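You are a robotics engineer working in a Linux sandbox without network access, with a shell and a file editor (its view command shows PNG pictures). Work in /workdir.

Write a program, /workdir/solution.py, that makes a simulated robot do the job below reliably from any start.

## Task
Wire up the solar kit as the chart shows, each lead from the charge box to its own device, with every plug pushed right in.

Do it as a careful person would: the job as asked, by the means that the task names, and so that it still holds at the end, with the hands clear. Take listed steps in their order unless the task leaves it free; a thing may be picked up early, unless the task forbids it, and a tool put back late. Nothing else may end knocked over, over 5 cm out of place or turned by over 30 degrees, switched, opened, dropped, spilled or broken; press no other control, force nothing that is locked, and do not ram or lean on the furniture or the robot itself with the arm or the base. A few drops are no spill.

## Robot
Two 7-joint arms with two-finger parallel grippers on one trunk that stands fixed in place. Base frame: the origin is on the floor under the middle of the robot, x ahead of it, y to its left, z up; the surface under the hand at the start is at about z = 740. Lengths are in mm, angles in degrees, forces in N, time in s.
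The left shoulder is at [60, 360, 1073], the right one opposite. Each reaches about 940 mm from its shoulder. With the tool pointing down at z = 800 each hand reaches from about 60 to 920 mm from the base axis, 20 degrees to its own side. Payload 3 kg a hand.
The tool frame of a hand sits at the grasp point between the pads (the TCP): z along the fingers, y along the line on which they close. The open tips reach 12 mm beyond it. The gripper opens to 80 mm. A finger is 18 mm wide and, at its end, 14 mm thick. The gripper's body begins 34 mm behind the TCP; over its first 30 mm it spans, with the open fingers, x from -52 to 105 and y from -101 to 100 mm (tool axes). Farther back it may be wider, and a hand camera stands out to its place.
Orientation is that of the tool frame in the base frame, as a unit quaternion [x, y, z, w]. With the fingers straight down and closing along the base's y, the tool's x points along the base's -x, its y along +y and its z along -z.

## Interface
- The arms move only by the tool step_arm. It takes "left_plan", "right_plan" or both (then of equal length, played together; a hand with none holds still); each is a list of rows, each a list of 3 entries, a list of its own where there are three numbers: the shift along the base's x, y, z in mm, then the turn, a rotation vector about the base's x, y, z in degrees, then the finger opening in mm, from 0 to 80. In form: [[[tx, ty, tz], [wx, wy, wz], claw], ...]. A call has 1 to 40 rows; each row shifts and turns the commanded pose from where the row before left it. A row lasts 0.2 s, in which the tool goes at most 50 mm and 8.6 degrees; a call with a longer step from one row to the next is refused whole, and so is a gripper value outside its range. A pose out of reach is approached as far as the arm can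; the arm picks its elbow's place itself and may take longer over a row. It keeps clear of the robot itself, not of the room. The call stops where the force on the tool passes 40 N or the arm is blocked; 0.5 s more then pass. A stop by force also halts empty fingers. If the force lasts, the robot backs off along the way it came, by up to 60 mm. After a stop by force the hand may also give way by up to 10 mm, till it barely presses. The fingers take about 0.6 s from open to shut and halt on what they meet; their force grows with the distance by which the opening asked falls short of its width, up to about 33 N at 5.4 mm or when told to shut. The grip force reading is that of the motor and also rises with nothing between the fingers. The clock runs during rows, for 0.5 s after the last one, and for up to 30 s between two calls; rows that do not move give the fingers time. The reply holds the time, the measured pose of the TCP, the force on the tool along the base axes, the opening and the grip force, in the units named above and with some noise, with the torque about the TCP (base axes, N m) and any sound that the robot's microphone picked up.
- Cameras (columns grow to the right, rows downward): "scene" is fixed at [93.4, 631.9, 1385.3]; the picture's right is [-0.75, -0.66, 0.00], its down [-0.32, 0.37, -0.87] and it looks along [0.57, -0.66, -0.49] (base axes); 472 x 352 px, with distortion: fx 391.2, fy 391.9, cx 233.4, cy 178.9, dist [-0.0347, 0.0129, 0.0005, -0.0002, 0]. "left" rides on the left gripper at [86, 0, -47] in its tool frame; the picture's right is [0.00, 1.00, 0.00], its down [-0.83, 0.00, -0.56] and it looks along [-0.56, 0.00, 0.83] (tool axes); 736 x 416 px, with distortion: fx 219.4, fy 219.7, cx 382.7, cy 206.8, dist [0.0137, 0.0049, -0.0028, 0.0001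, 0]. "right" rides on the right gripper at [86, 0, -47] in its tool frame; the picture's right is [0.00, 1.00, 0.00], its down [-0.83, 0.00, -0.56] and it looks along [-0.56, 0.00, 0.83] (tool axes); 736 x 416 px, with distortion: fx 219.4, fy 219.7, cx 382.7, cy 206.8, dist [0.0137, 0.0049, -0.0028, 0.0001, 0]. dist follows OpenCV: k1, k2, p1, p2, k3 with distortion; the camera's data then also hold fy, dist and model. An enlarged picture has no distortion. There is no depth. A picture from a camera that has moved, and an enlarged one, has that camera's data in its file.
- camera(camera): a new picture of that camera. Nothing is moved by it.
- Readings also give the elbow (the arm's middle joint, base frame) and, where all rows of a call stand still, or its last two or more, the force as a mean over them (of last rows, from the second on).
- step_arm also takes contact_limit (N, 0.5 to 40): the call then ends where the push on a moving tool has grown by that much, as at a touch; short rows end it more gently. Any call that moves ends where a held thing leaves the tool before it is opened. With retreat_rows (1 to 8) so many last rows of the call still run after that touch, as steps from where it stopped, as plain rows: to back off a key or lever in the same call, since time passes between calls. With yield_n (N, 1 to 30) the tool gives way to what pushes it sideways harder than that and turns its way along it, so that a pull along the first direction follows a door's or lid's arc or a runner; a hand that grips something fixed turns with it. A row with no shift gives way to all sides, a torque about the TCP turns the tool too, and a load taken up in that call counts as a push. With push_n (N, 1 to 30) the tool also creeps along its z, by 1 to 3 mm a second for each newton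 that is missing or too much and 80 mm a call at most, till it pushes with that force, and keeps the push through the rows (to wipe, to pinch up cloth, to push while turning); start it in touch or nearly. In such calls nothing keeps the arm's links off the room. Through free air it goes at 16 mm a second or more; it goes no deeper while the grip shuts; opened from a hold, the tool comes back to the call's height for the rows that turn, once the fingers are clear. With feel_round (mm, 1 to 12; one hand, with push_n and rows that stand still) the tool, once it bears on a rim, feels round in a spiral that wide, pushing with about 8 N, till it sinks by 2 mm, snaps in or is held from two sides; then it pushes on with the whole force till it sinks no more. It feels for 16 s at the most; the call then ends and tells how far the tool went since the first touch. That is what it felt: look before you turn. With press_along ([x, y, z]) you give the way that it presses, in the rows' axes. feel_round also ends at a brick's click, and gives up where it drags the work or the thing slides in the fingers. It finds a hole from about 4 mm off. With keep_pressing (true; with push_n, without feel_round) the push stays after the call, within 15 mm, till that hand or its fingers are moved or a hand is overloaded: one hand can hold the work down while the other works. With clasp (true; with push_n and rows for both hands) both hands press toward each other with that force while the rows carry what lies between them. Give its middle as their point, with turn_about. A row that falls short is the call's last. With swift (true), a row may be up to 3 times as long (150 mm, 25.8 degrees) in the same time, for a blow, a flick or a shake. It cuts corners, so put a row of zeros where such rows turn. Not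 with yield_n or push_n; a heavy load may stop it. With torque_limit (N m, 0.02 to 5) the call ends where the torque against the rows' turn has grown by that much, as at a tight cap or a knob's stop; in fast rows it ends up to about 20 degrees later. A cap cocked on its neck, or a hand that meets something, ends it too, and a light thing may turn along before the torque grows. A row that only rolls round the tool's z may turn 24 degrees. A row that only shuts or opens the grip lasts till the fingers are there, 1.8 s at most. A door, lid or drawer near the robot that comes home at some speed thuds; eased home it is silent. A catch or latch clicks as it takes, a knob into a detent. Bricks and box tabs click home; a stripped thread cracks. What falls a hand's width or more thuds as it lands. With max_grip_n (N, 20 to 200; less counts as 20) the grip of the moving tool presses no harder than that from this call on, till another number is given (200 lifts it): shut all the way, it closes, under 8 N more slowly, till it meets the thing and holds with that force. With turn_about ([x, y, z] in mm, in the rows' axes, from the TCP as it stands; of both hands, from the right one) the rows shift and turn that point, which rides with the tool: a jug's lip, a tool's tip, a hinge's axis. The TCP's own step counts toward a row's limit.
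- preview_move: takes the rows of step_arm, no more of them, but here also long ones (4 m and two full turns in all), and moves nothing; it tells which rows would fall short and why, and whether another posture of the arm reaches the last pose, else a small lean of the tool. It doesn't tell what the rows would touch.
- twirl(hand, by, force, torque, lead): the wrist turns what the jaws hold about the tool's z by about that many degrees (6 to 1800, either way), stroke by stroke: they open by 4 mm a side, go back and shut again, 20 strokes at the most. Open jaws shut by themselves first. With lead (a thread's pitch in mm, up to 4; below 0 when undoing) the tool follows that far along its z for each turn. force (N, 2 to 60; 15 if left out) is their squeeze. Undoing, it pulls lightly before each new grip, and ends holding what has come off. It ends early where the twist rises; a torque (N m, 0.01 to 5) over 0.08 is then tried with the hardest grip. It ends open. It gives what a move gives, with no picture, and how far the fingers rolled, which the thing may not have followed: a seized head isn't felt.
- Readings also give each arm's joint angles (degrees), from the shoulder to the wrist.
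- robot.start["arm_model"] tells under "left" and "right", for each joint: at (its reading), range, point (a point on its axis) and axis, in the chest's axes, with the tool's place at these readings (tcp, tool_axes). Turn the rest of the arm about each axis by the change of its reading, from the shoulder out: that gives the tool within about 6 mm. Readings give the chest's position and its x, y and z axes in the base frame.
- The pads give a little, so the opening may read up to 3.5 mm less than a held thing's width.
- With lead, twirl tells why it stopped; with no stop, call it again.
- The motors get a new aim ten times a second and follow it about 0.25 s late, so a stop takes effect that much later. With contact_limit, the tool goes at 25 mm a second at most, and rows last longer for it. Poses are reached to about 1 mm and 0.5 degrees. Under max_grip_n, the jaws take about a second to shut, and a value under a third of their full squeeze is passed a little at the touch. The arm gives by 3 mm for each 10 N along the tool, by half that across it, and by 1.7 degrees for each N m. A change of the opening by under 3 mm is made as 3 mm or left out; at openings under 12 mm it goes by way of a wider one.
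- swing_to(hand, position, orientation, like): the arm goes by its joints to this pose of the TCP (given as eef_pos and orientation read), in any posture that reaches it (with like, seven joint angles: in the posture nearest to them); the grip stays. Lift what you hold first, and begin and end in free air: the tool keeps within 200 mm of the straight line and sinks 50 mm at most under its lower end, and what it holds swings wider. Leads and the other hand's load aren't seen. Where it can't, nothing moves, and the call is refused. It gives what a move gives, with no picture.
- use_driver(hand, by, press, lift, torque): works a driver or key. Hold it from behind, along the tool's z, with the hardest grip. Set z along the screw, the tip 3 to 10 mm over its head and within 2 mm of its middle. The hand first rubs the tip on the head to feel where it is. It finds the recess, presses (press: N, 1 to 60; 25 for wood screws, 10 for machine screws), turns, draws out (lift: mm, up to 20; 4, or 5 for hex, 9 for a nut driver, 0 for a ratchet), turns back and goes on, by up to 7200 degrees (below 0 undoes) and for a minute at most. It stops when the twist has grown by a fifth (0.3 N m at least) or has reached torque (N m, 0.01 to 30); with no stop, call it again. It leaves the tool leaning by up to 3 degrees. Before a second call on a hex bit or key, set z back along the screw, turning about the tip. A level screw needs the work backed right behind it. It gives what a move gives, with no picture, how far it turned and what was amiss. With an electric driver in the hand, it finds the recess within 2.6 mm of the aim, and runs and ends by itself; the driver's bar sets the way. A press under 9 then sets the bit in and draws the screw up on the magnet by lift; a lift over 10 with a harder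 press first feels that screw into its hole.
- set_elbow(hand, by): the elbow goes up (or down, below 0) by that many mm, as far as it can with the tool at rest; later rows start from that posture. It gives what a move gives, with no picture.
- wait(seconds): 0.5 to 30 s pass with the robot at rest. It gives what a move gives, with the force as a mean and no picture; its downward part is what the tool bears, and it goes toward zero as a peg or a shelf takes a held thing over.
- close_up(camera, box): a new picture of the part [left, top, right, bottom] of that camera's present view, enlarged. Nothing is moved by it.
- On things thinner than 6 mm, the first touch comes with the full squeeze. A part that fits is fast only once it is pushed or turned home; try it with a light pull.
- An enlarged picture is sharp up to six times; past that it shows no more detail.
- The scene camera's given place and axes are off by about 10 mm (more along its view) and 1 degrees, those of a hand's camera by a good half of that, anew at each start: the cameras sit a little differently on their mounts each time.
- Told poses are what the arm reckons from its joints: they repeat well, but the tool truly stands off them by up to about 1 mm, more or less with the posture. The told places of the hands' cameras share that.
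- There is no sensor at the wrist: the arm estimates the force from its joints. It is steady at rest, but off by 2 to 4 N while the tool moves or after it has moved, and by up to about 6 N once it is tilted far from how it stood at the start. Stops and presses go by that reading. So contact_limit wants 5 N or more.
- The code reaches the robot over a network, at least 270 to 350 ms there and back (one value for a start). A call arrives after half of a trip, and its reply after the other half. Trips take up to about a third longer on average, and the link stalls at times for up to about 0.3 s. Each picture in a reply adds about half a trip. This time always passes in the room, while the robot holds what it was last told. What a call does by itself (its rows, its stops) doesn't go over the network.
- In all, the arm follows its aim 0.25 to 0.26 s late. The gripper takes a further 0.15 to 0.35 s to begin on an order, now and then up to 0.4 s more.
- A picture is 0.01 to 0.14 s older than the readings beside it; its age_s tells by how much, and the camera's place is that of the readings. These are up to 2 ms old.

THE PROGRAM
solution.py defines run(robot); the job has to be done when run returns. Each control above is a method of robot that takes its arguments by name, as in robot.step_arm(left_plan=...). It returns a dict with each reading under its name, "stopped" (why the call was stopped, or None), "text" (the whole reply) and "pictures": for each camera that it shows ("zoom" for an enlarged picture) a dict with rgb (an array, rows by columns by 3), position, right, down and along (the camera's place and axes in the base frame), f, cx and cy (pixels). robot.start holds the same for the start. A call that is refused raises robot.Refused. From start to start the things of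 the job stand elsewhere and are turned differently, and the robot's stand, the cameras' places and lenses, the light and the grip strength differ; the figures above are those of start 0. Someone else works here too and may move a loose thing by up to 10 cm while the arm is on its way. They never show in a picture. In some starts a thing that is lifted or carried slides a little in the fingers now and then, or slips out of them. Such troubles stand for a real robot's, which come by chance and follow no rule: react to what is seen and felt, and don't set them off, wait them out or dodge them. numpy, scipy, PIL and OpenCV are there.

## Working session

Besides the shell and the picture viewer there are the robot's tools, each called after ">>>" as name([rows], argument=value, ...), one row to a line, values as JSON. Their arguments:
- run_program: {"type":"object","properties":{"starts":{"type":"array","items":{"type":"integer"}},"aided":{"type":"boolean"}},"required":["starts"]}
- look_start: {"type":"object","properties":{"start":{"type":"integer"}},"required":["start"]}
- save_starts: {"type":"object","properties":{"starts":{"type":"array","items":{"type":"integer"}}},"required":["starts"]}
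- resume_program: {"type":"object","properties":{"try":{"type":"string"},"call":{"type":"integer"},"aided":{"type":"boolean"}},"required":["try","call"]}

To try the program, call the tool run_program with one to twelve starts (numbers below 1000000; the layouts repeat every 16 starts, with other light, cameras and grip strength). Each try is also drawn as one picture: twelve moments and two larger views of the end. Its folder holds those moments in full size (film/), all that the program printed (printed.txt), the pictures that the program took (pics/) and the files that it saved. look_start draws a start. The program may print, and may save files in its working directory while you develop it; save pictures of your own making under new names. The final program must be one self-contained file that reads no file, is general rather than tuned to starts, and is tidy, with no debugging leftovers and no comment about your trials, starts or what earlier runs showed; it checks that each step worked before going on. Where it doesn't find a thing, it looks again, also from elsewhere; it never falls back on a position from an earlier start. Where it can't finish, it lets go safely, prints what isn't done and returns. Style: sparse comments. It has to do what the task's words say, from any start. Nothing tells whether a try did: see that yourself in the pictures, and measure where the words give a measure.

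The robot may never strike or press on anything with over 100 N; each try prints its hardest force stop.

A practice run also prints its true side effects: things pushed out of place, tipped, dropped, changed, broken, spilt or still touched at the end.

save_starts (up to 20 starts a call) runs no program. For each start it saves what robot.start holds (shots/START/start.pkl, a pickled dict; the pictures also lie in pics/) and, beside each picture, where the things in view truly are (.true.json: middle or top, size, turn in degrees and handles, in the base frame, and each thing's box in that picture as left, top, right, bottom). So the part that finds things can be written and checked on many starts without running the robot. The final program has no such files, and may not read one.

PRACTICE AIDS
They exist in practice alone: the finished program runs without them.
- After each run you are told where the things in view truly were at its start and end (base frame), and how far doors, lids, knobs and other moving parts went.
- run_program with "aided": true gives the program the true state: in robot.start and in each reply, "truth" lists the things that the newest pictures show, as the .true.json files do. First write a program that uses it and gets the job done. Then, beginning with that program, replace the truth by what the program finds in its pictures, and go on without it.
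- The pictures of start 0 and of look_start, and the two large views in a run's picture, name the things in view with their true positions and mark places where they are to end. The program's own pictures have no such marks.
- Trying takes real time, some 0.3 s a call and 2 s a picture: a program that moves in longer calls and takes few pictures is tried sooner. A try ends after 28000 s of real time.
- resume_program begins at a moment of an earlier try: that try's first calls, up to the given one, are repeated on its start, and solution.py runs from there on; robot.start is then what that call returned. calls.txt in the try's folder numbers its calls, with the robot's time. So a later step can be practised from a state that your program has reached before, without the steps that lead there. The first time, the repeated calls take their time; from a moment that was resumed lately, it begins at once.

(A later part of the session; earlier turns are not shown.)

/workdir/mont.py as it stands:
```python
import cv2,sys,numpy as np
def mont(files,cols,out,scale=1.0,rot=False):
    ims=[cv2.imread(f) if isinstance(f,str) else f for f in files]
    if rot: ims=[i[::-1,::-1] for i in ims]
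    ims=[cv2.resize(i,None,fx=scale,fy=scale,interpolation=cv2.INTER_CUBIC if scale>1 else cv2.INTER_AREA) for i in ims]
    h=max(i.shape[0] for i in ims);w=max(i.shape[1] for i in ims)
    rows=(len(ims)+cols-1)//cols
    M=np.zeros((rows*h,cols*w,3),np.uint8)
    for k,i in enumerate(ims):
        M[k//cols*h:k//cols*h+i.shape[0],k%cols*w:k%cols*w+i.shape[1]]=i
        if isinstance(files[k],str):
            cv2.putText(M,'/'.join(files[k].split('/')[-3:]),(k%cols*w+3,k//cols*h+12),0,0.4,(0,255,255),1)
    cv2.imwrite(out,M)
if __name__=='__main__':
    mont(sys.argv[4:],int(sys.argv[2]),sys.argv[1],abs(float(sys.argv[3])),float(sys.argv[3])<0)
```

View /workdir/v/b.png

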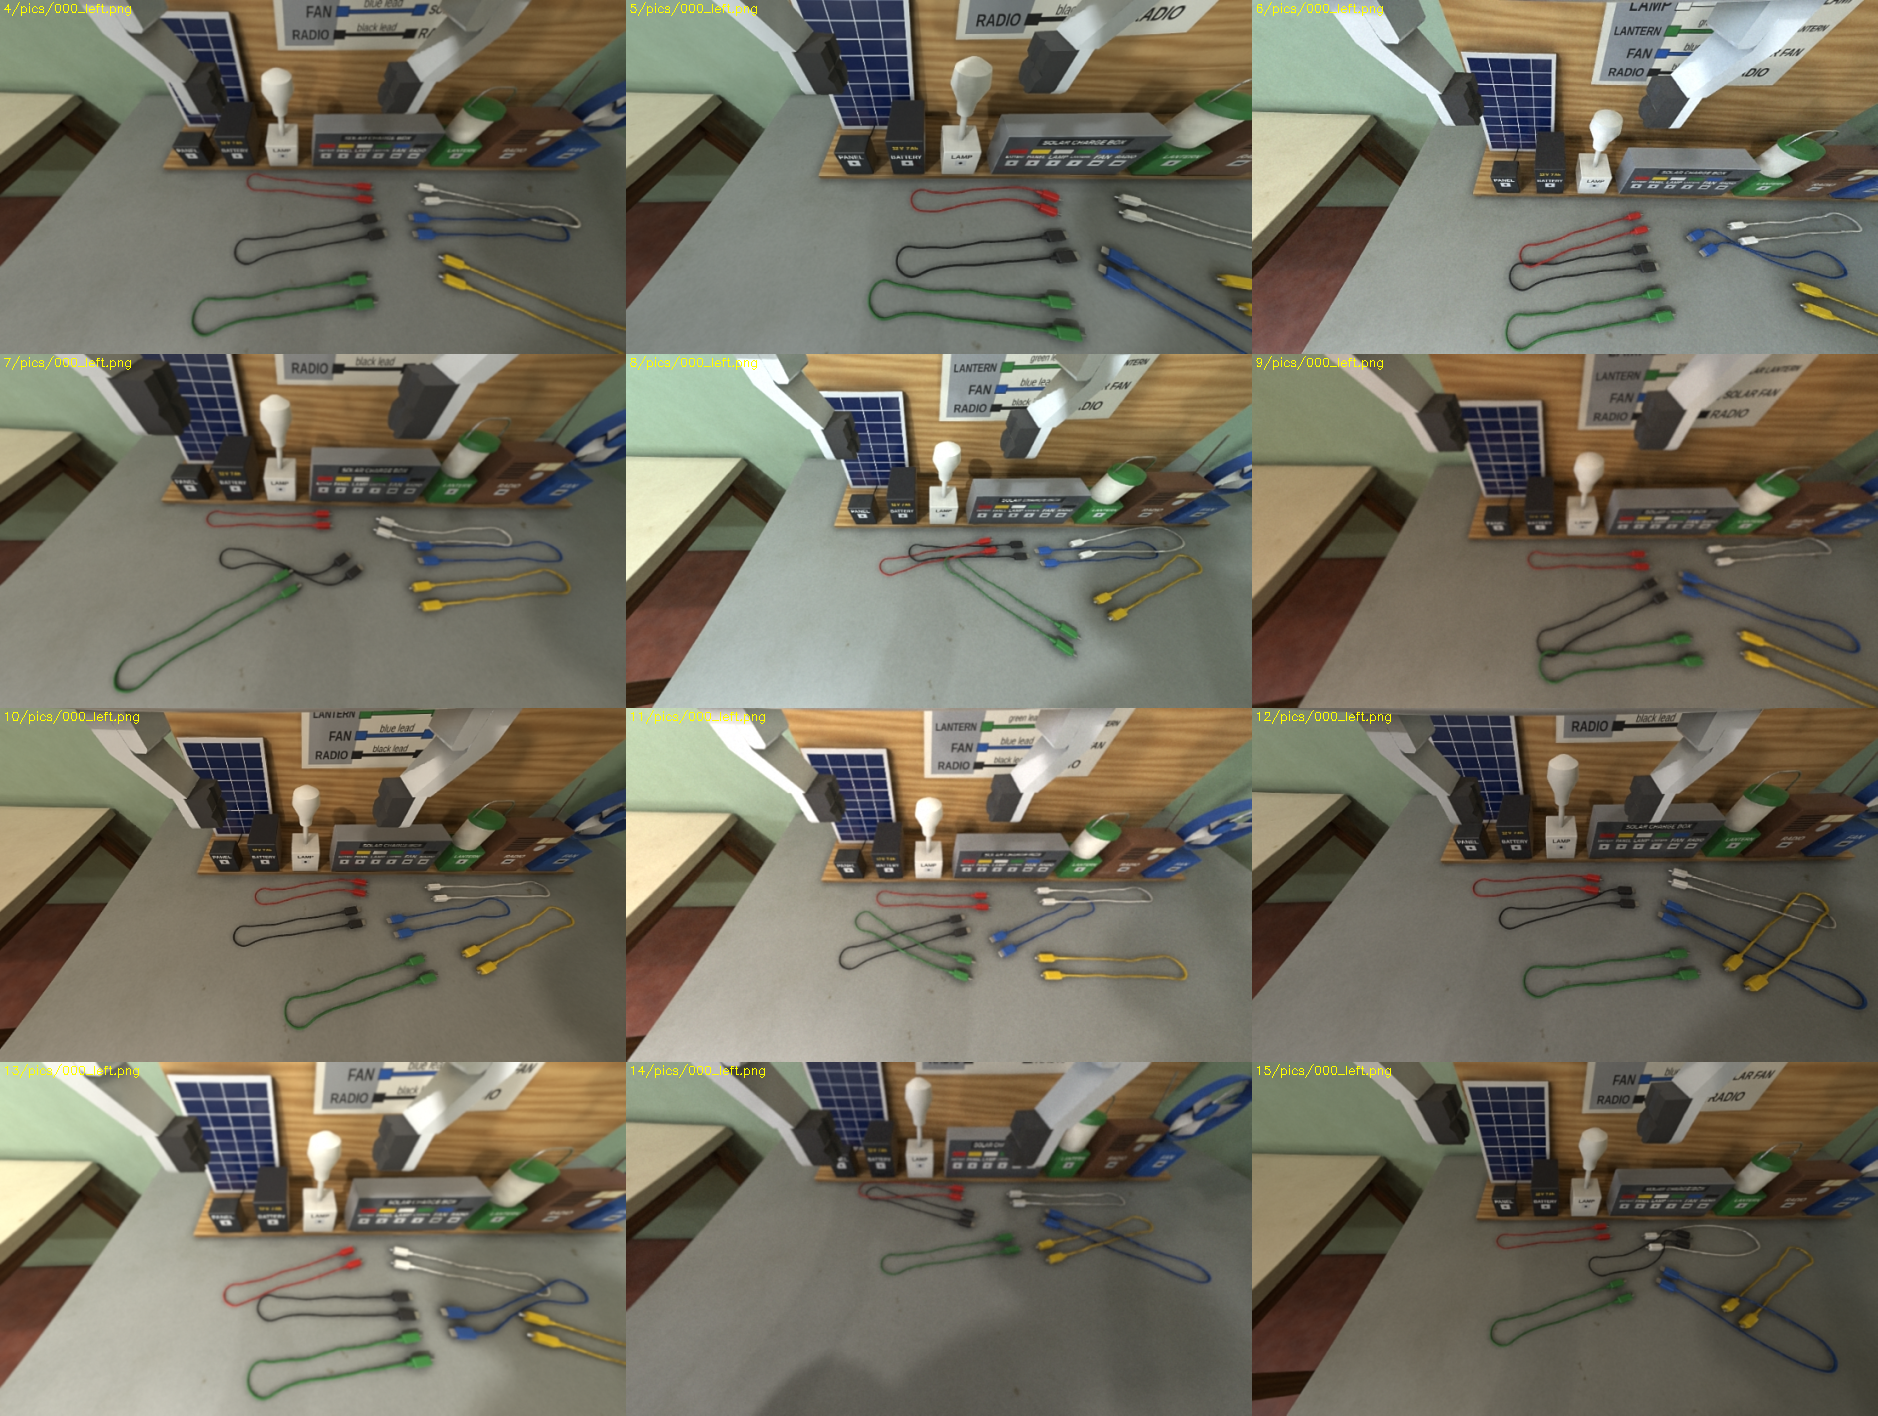

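```bash
cd /workdir; cat > solution.py <<'E'
import numpy as np, pickle, time
from scipy.spatial.transform import Rotation as Rot
def tool(yaw,tilt):
    return (Rot.from_euler('z',yaw,degrees=True)*Rot.from_euler('y',-tilt,degrees=True)*Rot.from_quat([0,1,0,0])).as_matrix()
def run(robot):
    st={'r':robot.start}; log=[]
    def pose(h):
        return np.array(st['r'][h+'_eef_pos']),Rot.from_quat(st['r'][h+'_orientation']).as_matrix()
    def move(h,p,R,g=80,**k):
        p0,R0=pose(h); d=np.array(p)-p0; w=Rot.from_matrix(R@R0.T).as_rotvec(degrees=True)
        n=int(max(np.linalg.norm(d)/45,np.linalg.norm(w)/8))+1
        t=time.time()
        st['r']=robot.step_arm(**{h+'_plan':[[list(d/n),list(w/n),g]]*n+[[[0,0,0],[0,0,0],g]]},**k)
        p1,R1=pose(h)
        print('move',h,p,p1,Rot.from_matrix(R@R1.T).as_rotvec(degrees=True).round(2),st['r']['stopped'],list(st['r']['pictures']),round(time.time()-t,2),st['r']['t'],st['r'][h+'_joint angles'])
    def pic(h,box=None):
        t=time.time()
        r=robot.camera(camera=h) if box is None else robot.close_up(camera=h,box=box)
        print('pic',round(time.time()-t,2))
        if len(log)<2: print({k:v for k,v in r.items() if k!='pictures'},{c:{k:(v if k!='rgb' else v.shape) for k,v in p.items()} for c,p in r['pictures'].items()})
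        log.append((h,box,pose(h),r))
    move('left',[620,170,900],tool(0,15))
    print(st['r']['text'])
    pic('left'); pic('left',[260,138,506,277])
    move('left',[630,205,790],tool(-90,15),30); pic('left'); pic('left',[260,138,506,277]); pic('left',[260,200,506,400])
    move('left',[700,135,790],tool(-90,15),30); pic('left'); pic('left',[260,138,506,277]); pic('left',[320,200,443,270])
    move('left',[720,100,830],tool(0,20),30); pic('left')
    move('left',[740,100,800],tool(0,20),80); pic('left'); pic('left',[260,250,506,390])
    move('left',[740,0,800],tool(0,20),80); pic('left'); pic('left',[260,250,506,390]);
    move('left',[700,300,830],tool(0,20),0); pic('left'); pic('left',[260,250,506,390]);
    move('left',[550,350,950],tool(0,20),80);pic('left')
    move('right',[700,-200,850],tool(0,20),80);pic('right'); pic('right',[260,250,506,390])
    move('right',[740,-200,800],tool(0,20),80);pic('right'); pic('right',[260,250,506,390]); pic('right',[320,290,443,360])
    pic('scene'); pic('scene',[100,150,300,300])
    pickle.dump(log,open('log.pkl','wb'))
E
```

```text
(no output)
```

>>> run_program(starts=[0], aided=true)

```text
start 0: the program crashed; ended at 31 s after 32 calls; force stops 4, the hardest at 127 N; side effects: none; picture: runs/003_start0/film.png
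truly, at the start (base frame, mm): yellow lead middle [502.0, -186.0, 743.0]; yellow plug middle [529.0, -32.0, 747.0], turned -17.0 degrees; yellow plug middle [561.0, -42.0, 747.0], turned -19.0 degrees; red lead middle [657.0, 281.0, 743.0]; red plug middle [695.0, 131.0, 747.0], turned -164.0 degrees; red plug middle [727.0, 141.0, 747.0], turned -160.0 degrees; white lead middle [715.0, -141.0, 742.0]; white plug middle [695.0, 4.0, 747.0], turned 20.0 degrees; white plug middle [727.0, 16.0, 747.0], turned 20.0 degrees; green lead middle [492.0, 214.0, 743.0]; green plug middle [488.0, 58.0, 747.0], turned -175.0 degrees; green plug middle [522.0, 61.0, 747.0], turned -175.0 degrees; black lead middle [686.0, 349.0, 744.0]; black plug middle [614.0, 210.0, 746.0], turned 159.0 degrees; black plug middle [645.0, 200.0, 746.0], turned 162.0 degrees; blue lead middle [507.0, -79.0, 742.0]
truly, at the end (base frame, mm): yellow lead middle [502.0, -186.0, 743.0]; yellow plug middle [529.0, -32.0, 747.0], turned -17.0 degrees; yellow plug middle [561.0, -42.0, 747.0], turned -19.0 degrees; red lead middle [657.0, 281.0, 743.0]; red plug middle [695.0, 131.0, 747.0], turned -164.0 degrees; red plug middle [727.0, 141.0, 747.0], turned -160.0 degrees; white lead middle [715.0, -141.0, 742.0]; white plug middle [695.0, 4.0, 747.0], turned 20.0 degrees; white plug middle [727.0, 16.0, 747.0], turned 20.0 degrees; green lead middle [492.0, 214.0, 743.0]; green plug middle [488.0, 58.0, 747.0], turned -175.0 degrees; green plug middle [522.0, 61.0, 747.0], turned -175.0 degrees; black lead middle [686.0, 349.0, 744.0]; black plug middle [614.0, 210.0, 746.0], turned 159.0 degrees; black plug middle [645.0, 200.0, 746.0], turned 162.0 degrees; blue lead middle [507.0, -79.0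, 742.0]
, 27.3, -66.7]
pic 0.89
pic 0.77
pic 0.8
move left [700, 135, 790] [670.7 159.3 786.7] [ 0.37  1.21 -1.39] stopped in row 4 (left hand): the force on the tool passed its limit at 127 N (the readings are from after the stop); the commanded pose is now the measured one [] 1.24 9.4 [-19.5, 47.8, 36.1, 108.3, -22.9, 28.6, -62.9]
pic 0.73
pic 0.66
pic 0.7
move left [720, 100, 830] [718.9 101.3 829.7] [1.11 0.15 0.31] None [] 2.41 14.1 [27.6, 40.4, -6.5, 104.1, -8.5, 16.8, 30.9]
pic 0.93
move left [740, 100, 800] [736.4 100.1 801.7] [ 0.23 -0.55  0.04] stopped in row 2 (left hand): the force on the tool passed its limit at 123 N (the readings are from after the stop); the commanded pose is now the measured one [] 0.89 15.8 [27.3, 46.1, -6.7, 98.1, -8.3, 18.1, 31.0]
pic 0.74
pic 0.72
move left [740, 0, 800] [737.4  34.3 801.4] [ 0.25  0.73 -0.07] stopped in row 4 (left hand): the force on the tool passed its limit at 40 N (the readings are from after the stop); the commanded pose is now the measured one [] 1.11 18.2 [33.4, 50.3, -8.5, 90.4, -8.6, 21.5, 36.7]
pic 0.85
pic 0.75
move left [700, 300, 830] [700.7 301.  831.1] [-0.03 -0.66 -0.47] None [] 1.85 21.5 [5.8, 32.1, -1.1, 119.6, -7.4, 9.2, 12.4]
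pic 0.87
pic 0.77
move left [550, 350, 950] [550.1 350.  950. ] [0.11 0.17 0.02] None [] 1.41 24.4 [-0.9, -3.9, 2.1, 151.5, -0.7, 12.2, 1.8]
pic 0.89
move right [700, -200, 850] [ 699.8 -200.5  849.5] [-0.04 -0.19  0.23] None [] 1.56 27.2 [16.5, 31.6, -3.2, 116.3, -13.3, 13.2, 26.6]
pic 0.88
pic 0.67
move right [740, -200, 800] [ 736.1 -200.3  804.8] [-0.23 -0.3  -0.04] stopped in row 3 (right hand): the force on the tool passed its limit at 65 N (the readings are from after the stop); the commanded pose is now the measured one [] 0.93 29.5 [14.9, 41.6, -2.2, 106.4, -12.4, 13.1, 25.1]
pic 0.74
pic 0.71
pic 0.72
pic 0.61
Traceback (most recent call last):
  File "solution.py", line 34, in run
    pic('scene'); pic('scene',[100,150,300,300])
    ~~~^^^^^^^^^
  File "solution.py", line 21, in pic
    log.append((h,box,pose(h),r))
                      ~~~~^^^
  File "solution.py", line 8, in pose
    return np.array(st['r'][h+'_eef_pos']),Rot.from_quat(st['r'][h+'_orientation']).as_matrix()
                    ~~~~~~~^^^^^^^^^^^^^^
KeyError: 'scene_eef_pos'
```

```bash
cd /workdir; ls runs/003_start0 runs/003_start0/pics | head -70 | tr '\n' ' '; head -c 3000 runs/003_start0/printed.txt; echo; head -5 runs/003_start0/calls.txt | cut -c1-300; python3 mont.py v/a.png 3 -0.85 $(ls runs/003_start0/pics/*.png | grep -v 000_ | head -15)
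```

```text
runs/003_start0: calls.txt film film.png pics printed.txt solution.py  runs/003_start0/pics: 000_left.json 000_left.png 000_right.json 000_right.png 000_scene.json 000_scene.png 002_left.json 002_left.png 003_zoom.json 003_zoom.png 006_left.json 006_left.png 007_zoom.json 007_zoom.png 008_zoom.json 008_zoom.png 010_left.json 010_left.png 011_zoom.json 011_zoom.png 012_zoom.json 012_zoom.png 015_left.json 015_left.png 017_left.json 017_left.png 018_zoom.json 018_zoom.png 020_left.json 020_left.png 021_zoom.json 021_zoom.png 024_left.json 024_left.png 025_zoom.json 025_zoom.png 027_left.json 027_left.png 030_right.json 030_right.png 031_zoom.json 031_zoom.png 033_right.json 033_right.png 034_zoom.json 034_zoom.png 035_zoom.json 035_zoom.png 036_scene.json 036_scene.png move left [620, 170, 900] [619.7 170.3 900.4] [-0.21  0.06 -0.14] None [] 1.43 2.1 [11.9, 17.2, 6.4, 128.3, -18.5, 21.3, 34.3]
t: 2.1
left_eef_pos: [619.7, 170.3, 900.4]
left_orientation: [-0.001, 0.991, 0.002, 0.131]
left_ft_force: [-1.6, 1.8, 0.3]
left_wrist_torque: [-0.23, -0.14, -0.08]
left_grip_width: 80.0
left_grasp_force: 0.0
left_joint angles: [11.9, 17.2, 6.4, 128.3, -18.5, 21.3, 34.3]
left_elbow: [226.0, 316.2, 1351.0]
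right_eef_pos: [634.5, -157.5, 1115.1]
right_orientation: [0.0, 1.0, 0.0, 0.0]
right_ft_force: [0.5, -0.2, 0.5]
right_wrist_torque: [0.12, -0.04, 0.01]
right_grip_width: 80.0
right_grasp_force: 0.0
right_joint angles: [15.2, 9.1, 4.5, 100.3, -0.8, 70.6, 19.9]
right_elbow: [185.0, -319.0, 1372.0]
left joints allow a turn about the tool's z of: [270.0, -140.0]
chest position: [0.3, 0.1, 1073.0]
chest axes: [[1.0, -0.0001, -0.0001], [0.0001, 1.0, -0.0001], [0.0001, 0.0001, 1.0]]
pic 0.95
{'stopped': None, 'text': 'taken', 'taken': '', 'truth': [{'name': 'yellow lead', 'centre': [502.0, -186.0, 743.0], 'corners': [[554.0, -64.0, 747.0], [523.0, -54.0, 747.0], [463.0, -295.0, 742.0], [489.0, -303.0, 742.0]], 'top_z': 747.0}, {'name': 'yellow plug', 'centre': [529.0, -32.0, 747.0], 'size': [14.0, 14.0, 50.0], 'yaw': -17.0, 'tilt': 90, 'foot_top_z': [740.0, 754.0]}, {'name': 'yellow plug', 'centre': [561.0, -42.0, 747.0], 'size': [14.0, 14.0, 50.0], 'yaw': -19.0, 'tilt': 90, 'foot_top_z': [740.0, 754.0]}, {'name': 'red lead', 'centre': [657.0, 281.0, 743.0], 'corners': [[719.0, 163.0, 747.0], [628.0, 396.0, 742.0], [600.0, 381.0, 742.0], [689.0, 153.0, 747.0]], 'top_z': 747.0}, {'name': 'red plug', 'centre': [695.0, 131.0, 747.0], 'size': [14.0, 14.0, 50.0], 'yaw': -164.0, 'tilt': 90, 'foot_top_z': [740.0, 754.0]}, {'name': 'red plug', 'centre': [727.0, 141.0, 747.0], 'size': [14.0, 14.0, 50.0], 'yaw': -160.0, 'tilt': 90, 'foot_top_z': [740.0, 754.0]}, {'name': 'white lead', 'centre': [715.0, -141.0, 742.0], 'corners': [[735.0, -6.0, 747.0], [703.0, -17.0, 747.0], [685.0, -253.0, 742.0], [714.0, -256.0, 742.0]], 'top_z': 747.0}, {'name': 'white plug', 'centre': [695.0, 4.0, 747.0], 'size': [14.0, 14.0, 50.0], 'yaw': 20.0, 'tilt': 90, 'foot_top_z': [740.0, 754.0]}, {'name': 'white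 plug', 'centre': [727.0, 16.0, 747.0], 'size': [14.0, 14.0, 50.0], 'yaw': 20.0, 'tilt': 90, 'foot_top_z': [740.0, 754.0]}, {'name': 'green lead', 'centre': [492.0, 214.0, 743.0], 'corners': [[520.0, 84.0, 747.0], [498.0, 333.0, 742.0], [465.0, 329.0, 742.0], [486.0, 81.0, 747.0]], 'top_z': 747.0}, {'name': 'green plug', 'centre': [488.0, 58.0, 747.0], 'size': [14.0, 14.0, 50.0], 'yaw': -175.0, 'tilt': 90, 'foot_top_z': [740.0, 754.0]}, {'name': 'green plug', 'centre': [522.0, 61.0, 747.0], 'size': [14.0, 14.0, 50.0], 'yaw': -175.0, 'tilt': 90, 'foot_top_z': [740.0, 754.0]}, {'name': 'black lead', 'centre': [686.0, 349.0, 744.0], 'corners': [[743.0, 453.0, 742.0], [711.0, 463.0, 742.0], [622.0, 231.0, 746.0], [652.0, 221.0, 746.0]], 'top_z': 746.0}, {'na
1 2.1 s step_arm
2 2.4 s camera
3 2.8 s close_up
4 6.4 s step_arm
5 6.7 s camera
```

View /workdir/runs/003_start0/film.png

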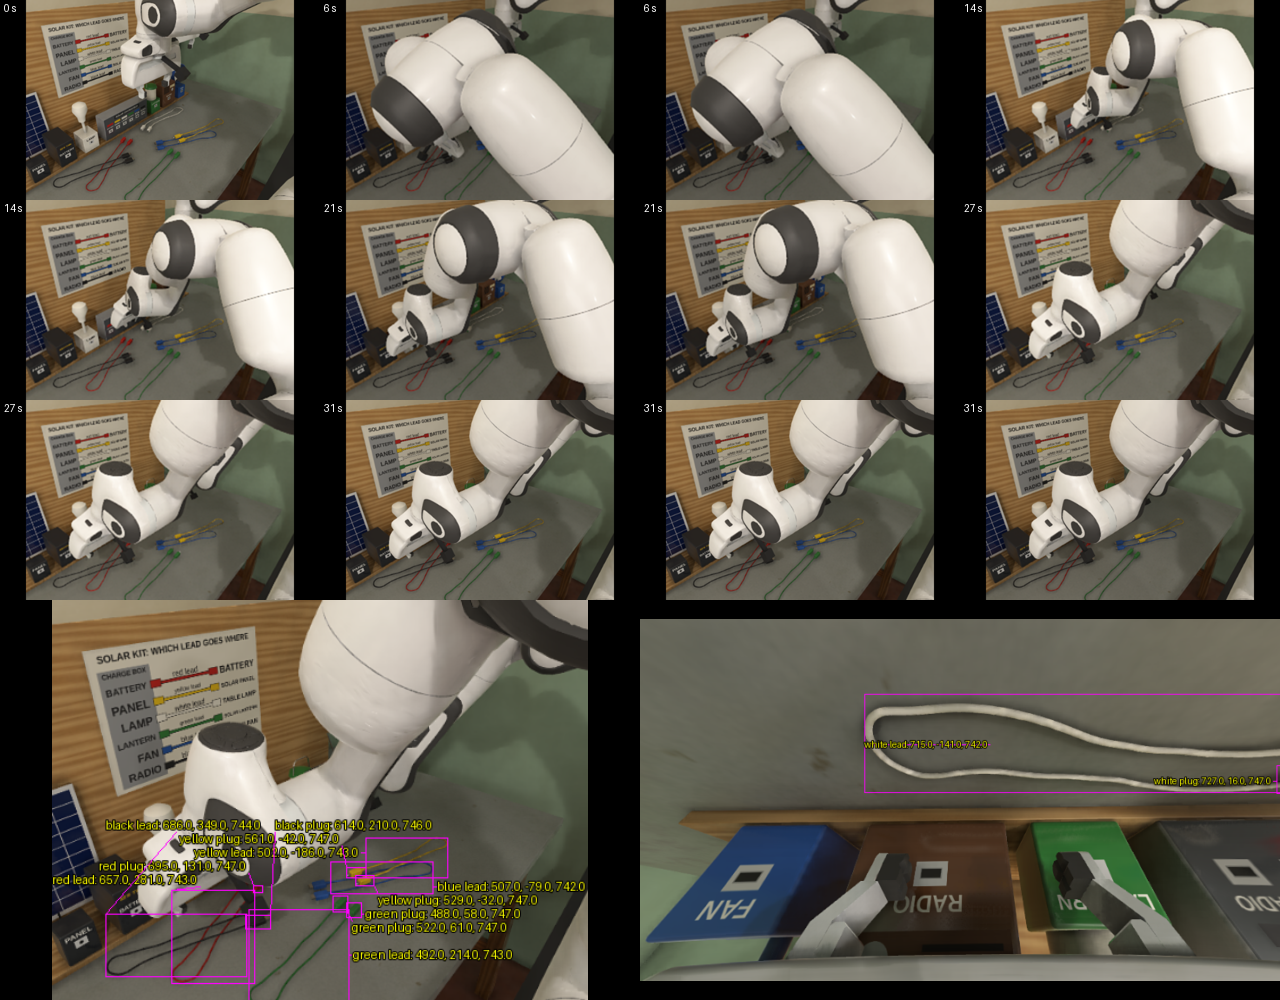

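View /workdir/v/a.png

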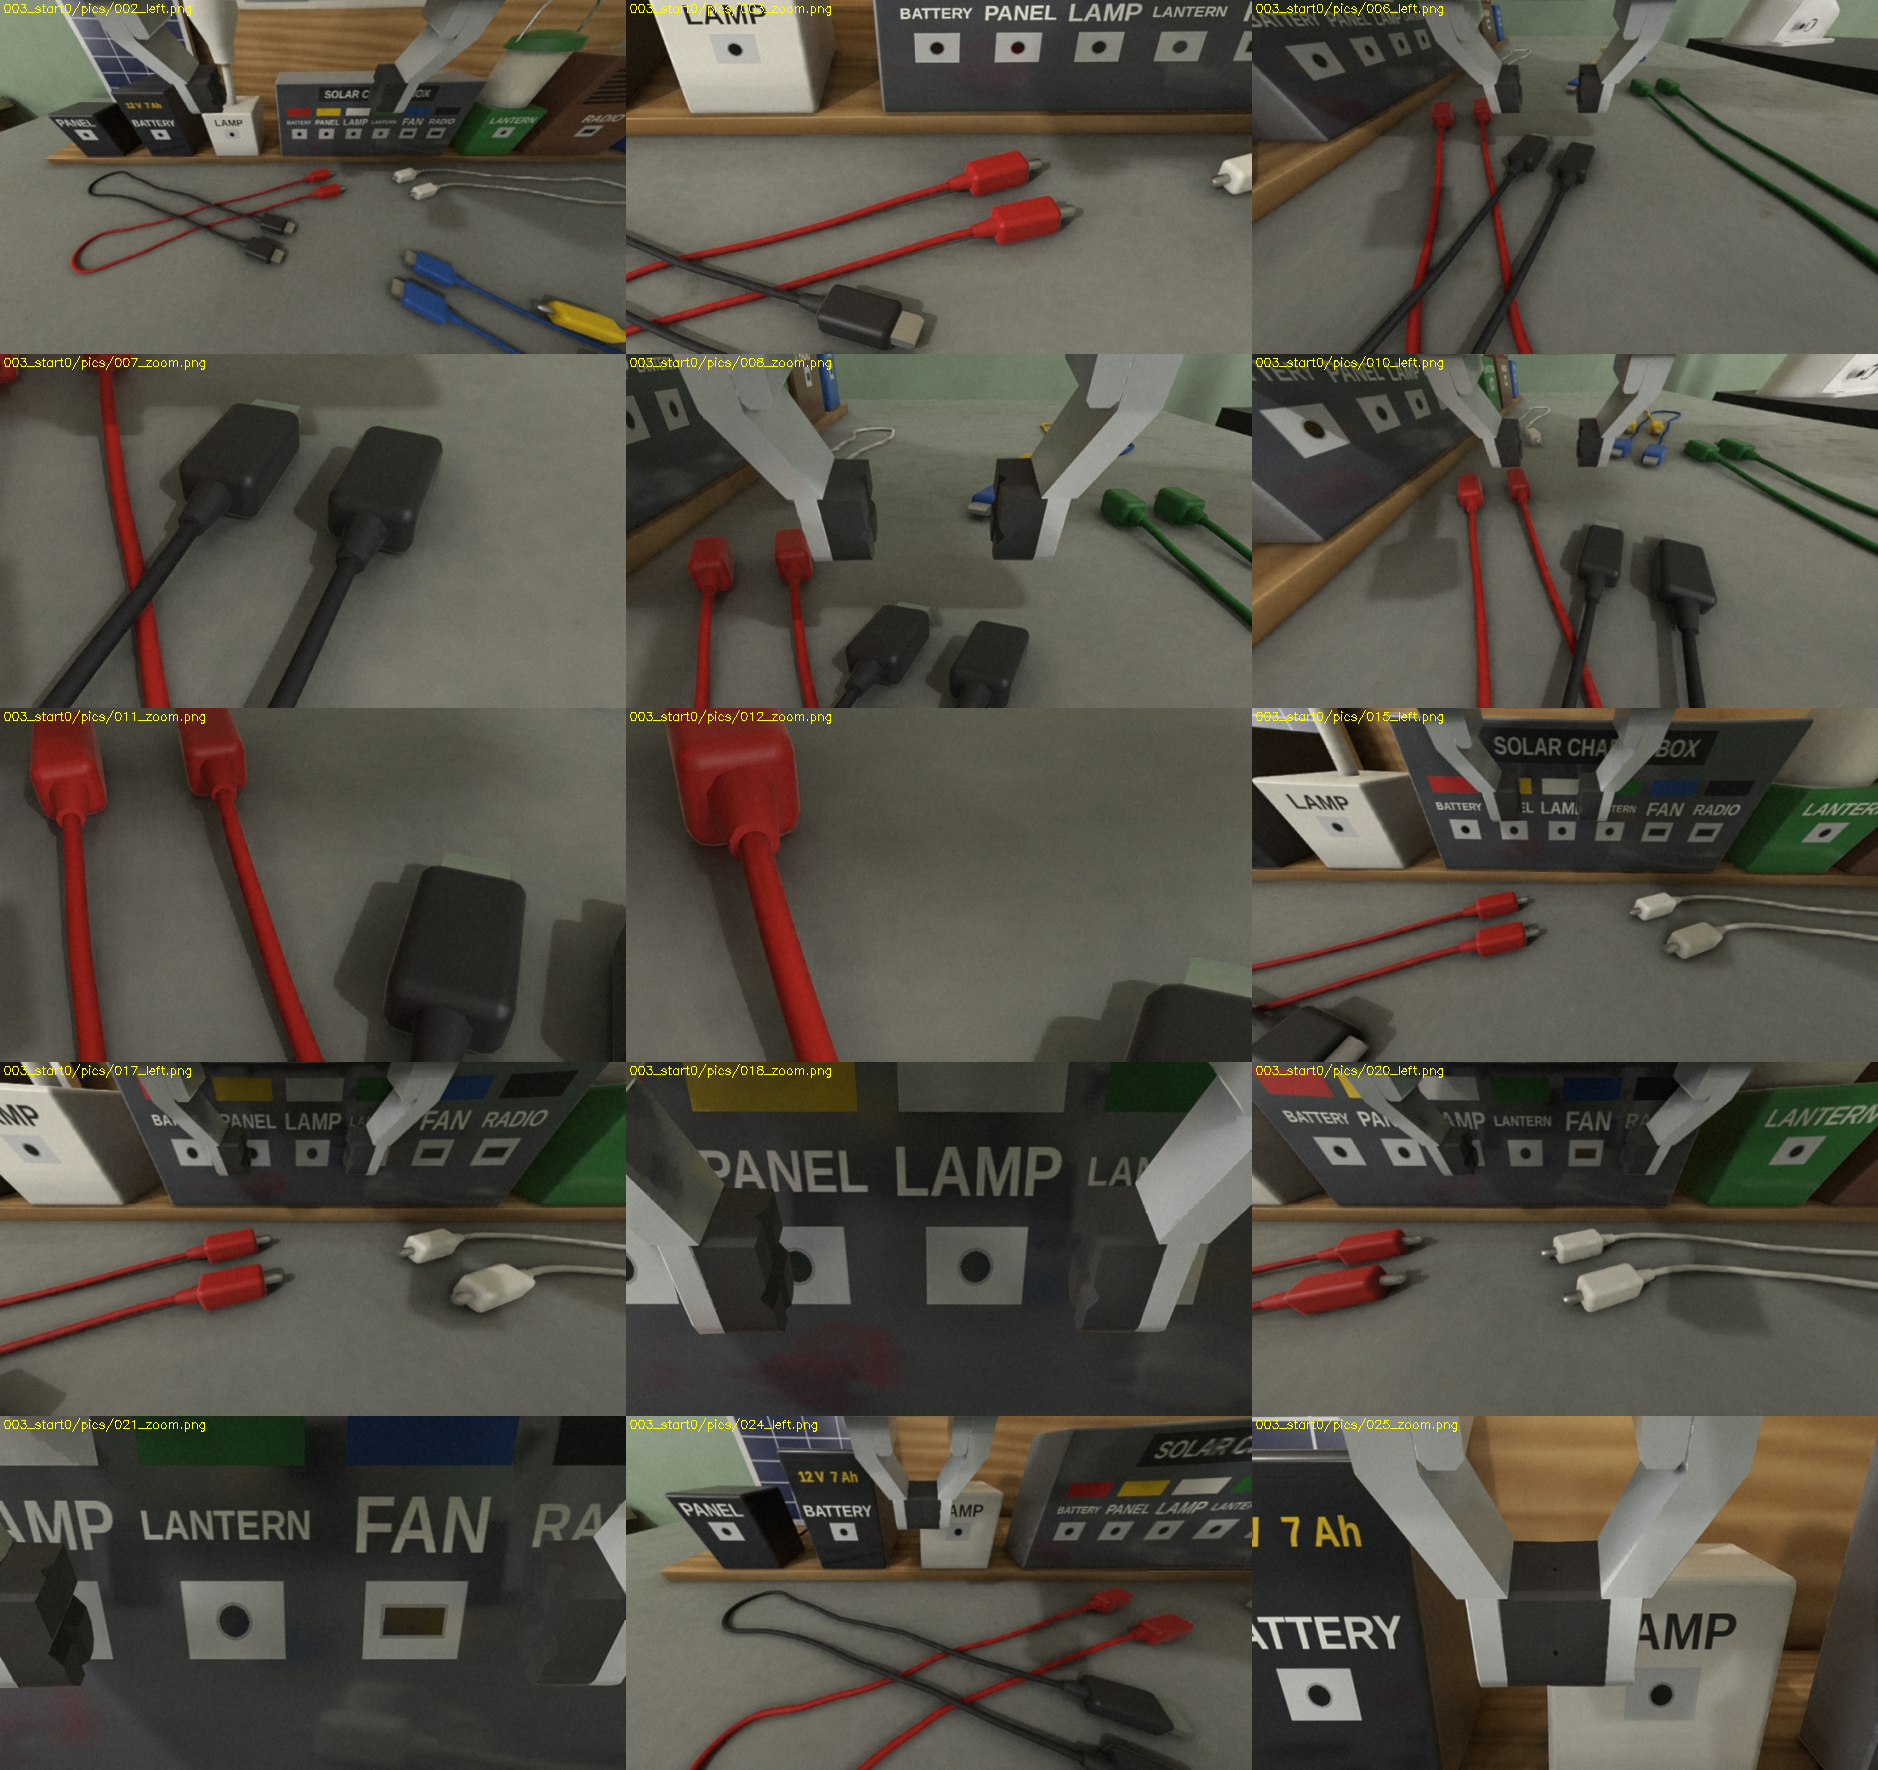

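```bash
cd /workdir; cat runs/003_start0/pics/018_zoom.json; cat > solution.py <<'E'
import numpy as np, pickle, time
from scipy.spatial.transform import Rotation as Rot
def tool(yaw,tilt,roll=0):
    return (Rot.from_euler('z',yaw,degrees=True)*Rot.from_euler('x',roll,degrees=True)*Rot.from_euler('y',-tilt,degrees=True)*Rot.from_quat([0,1,0,0])).as_matrix()
def run(robot):
    st={'r':robot.start}; log=[]
    def pose(h):
        return np.array(st['r'][h+'_eef_pos']),Rot.from_quat(st['r'][h+'_orientation']).as_matrix()
    def move(h,p,R,g=80,**k):
        p0,R0=pose(h); d=np.array(p)-p0; w=Rot.from_matrix(R@R0.T).as_rotvec(degrees=True)
        n=int(max(np.linalg.norm(d)/40,np.linalg.norm(w)/8))+1
        st['r']=robot.step_arm(**{h+'_plan':[[list(d/n),list(w/n),g]]*n+[[[0,0,0],[0,0,0],g]]*3},**k)
        p1,R1=pose(h)
        print('move',h,p,p1,Rot.from_matrix(R@R1.T).as_rotvec(degrees=True).round(2),st['r']['stopped'],st['r'][h+'_grip_width'])
    def pic(h,box=None):
        r=robot.camera(camera=h) if box is None else robot.close_up(camera=h,box=box)
        log.append((h,box,pose(h),st['r'][h+'_grip_width'],list(r['pictures'].values())[0]))
    for h,s in (('left',1),('right',-1)):
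        move(h,[520,s*330,1000],tool(0,0))
    for h,s in (('left',1),('right',-1)):
        for g in (80,40,0):
            move(h,[450,s*330,900],tool(0,-20),g); pic(h); pic(h,[200,210,560,414])
        for y in (50,200,330):
            move(h,[620,s*y,860],tool(0,25)); pic(h,[150,100,616,363])
            move(h,[680,s*y,835],tool(0,25)); pic(h,[150,100,616,363])
        move(h,[620,s*150,860],tool(-s*30,25)); pic(h,[150,100,616,363])
        move(h,[620,-s*30,860],tool(s*30,25)); pic(h,[150,100,616,363])
        move(h,[620,s*50,880],tool(0,25,25)); pic(h,[150,100,616,363])
        move(h,[620,s*50,880],tool(0,25,-25)); pic(h,[150,100,616,363])
        move(h,[660,s*50,940],tool(0,0)); pic(h,[150,100,616,363])
        move(h,[600,s*100,960],tool(0,-10)); pic(h); pic(h,[150,0,616,263])
        move(h,[520,s*330,1000],tool(0,0))
    pickle.dump(log,open('log.pkl','wb'))
E
```

```text
{"position": [639.7, 100.2, 817.2], "right": [-0.0025, 1.0, -0.0042], "down": [0.5882, 0.0049, 0.8087], "along": [0.8087, -0.0004, -0.5882], "f": 657.2, "cx": 367.0, "cy": -129.5, "age_s": 0.032}
```

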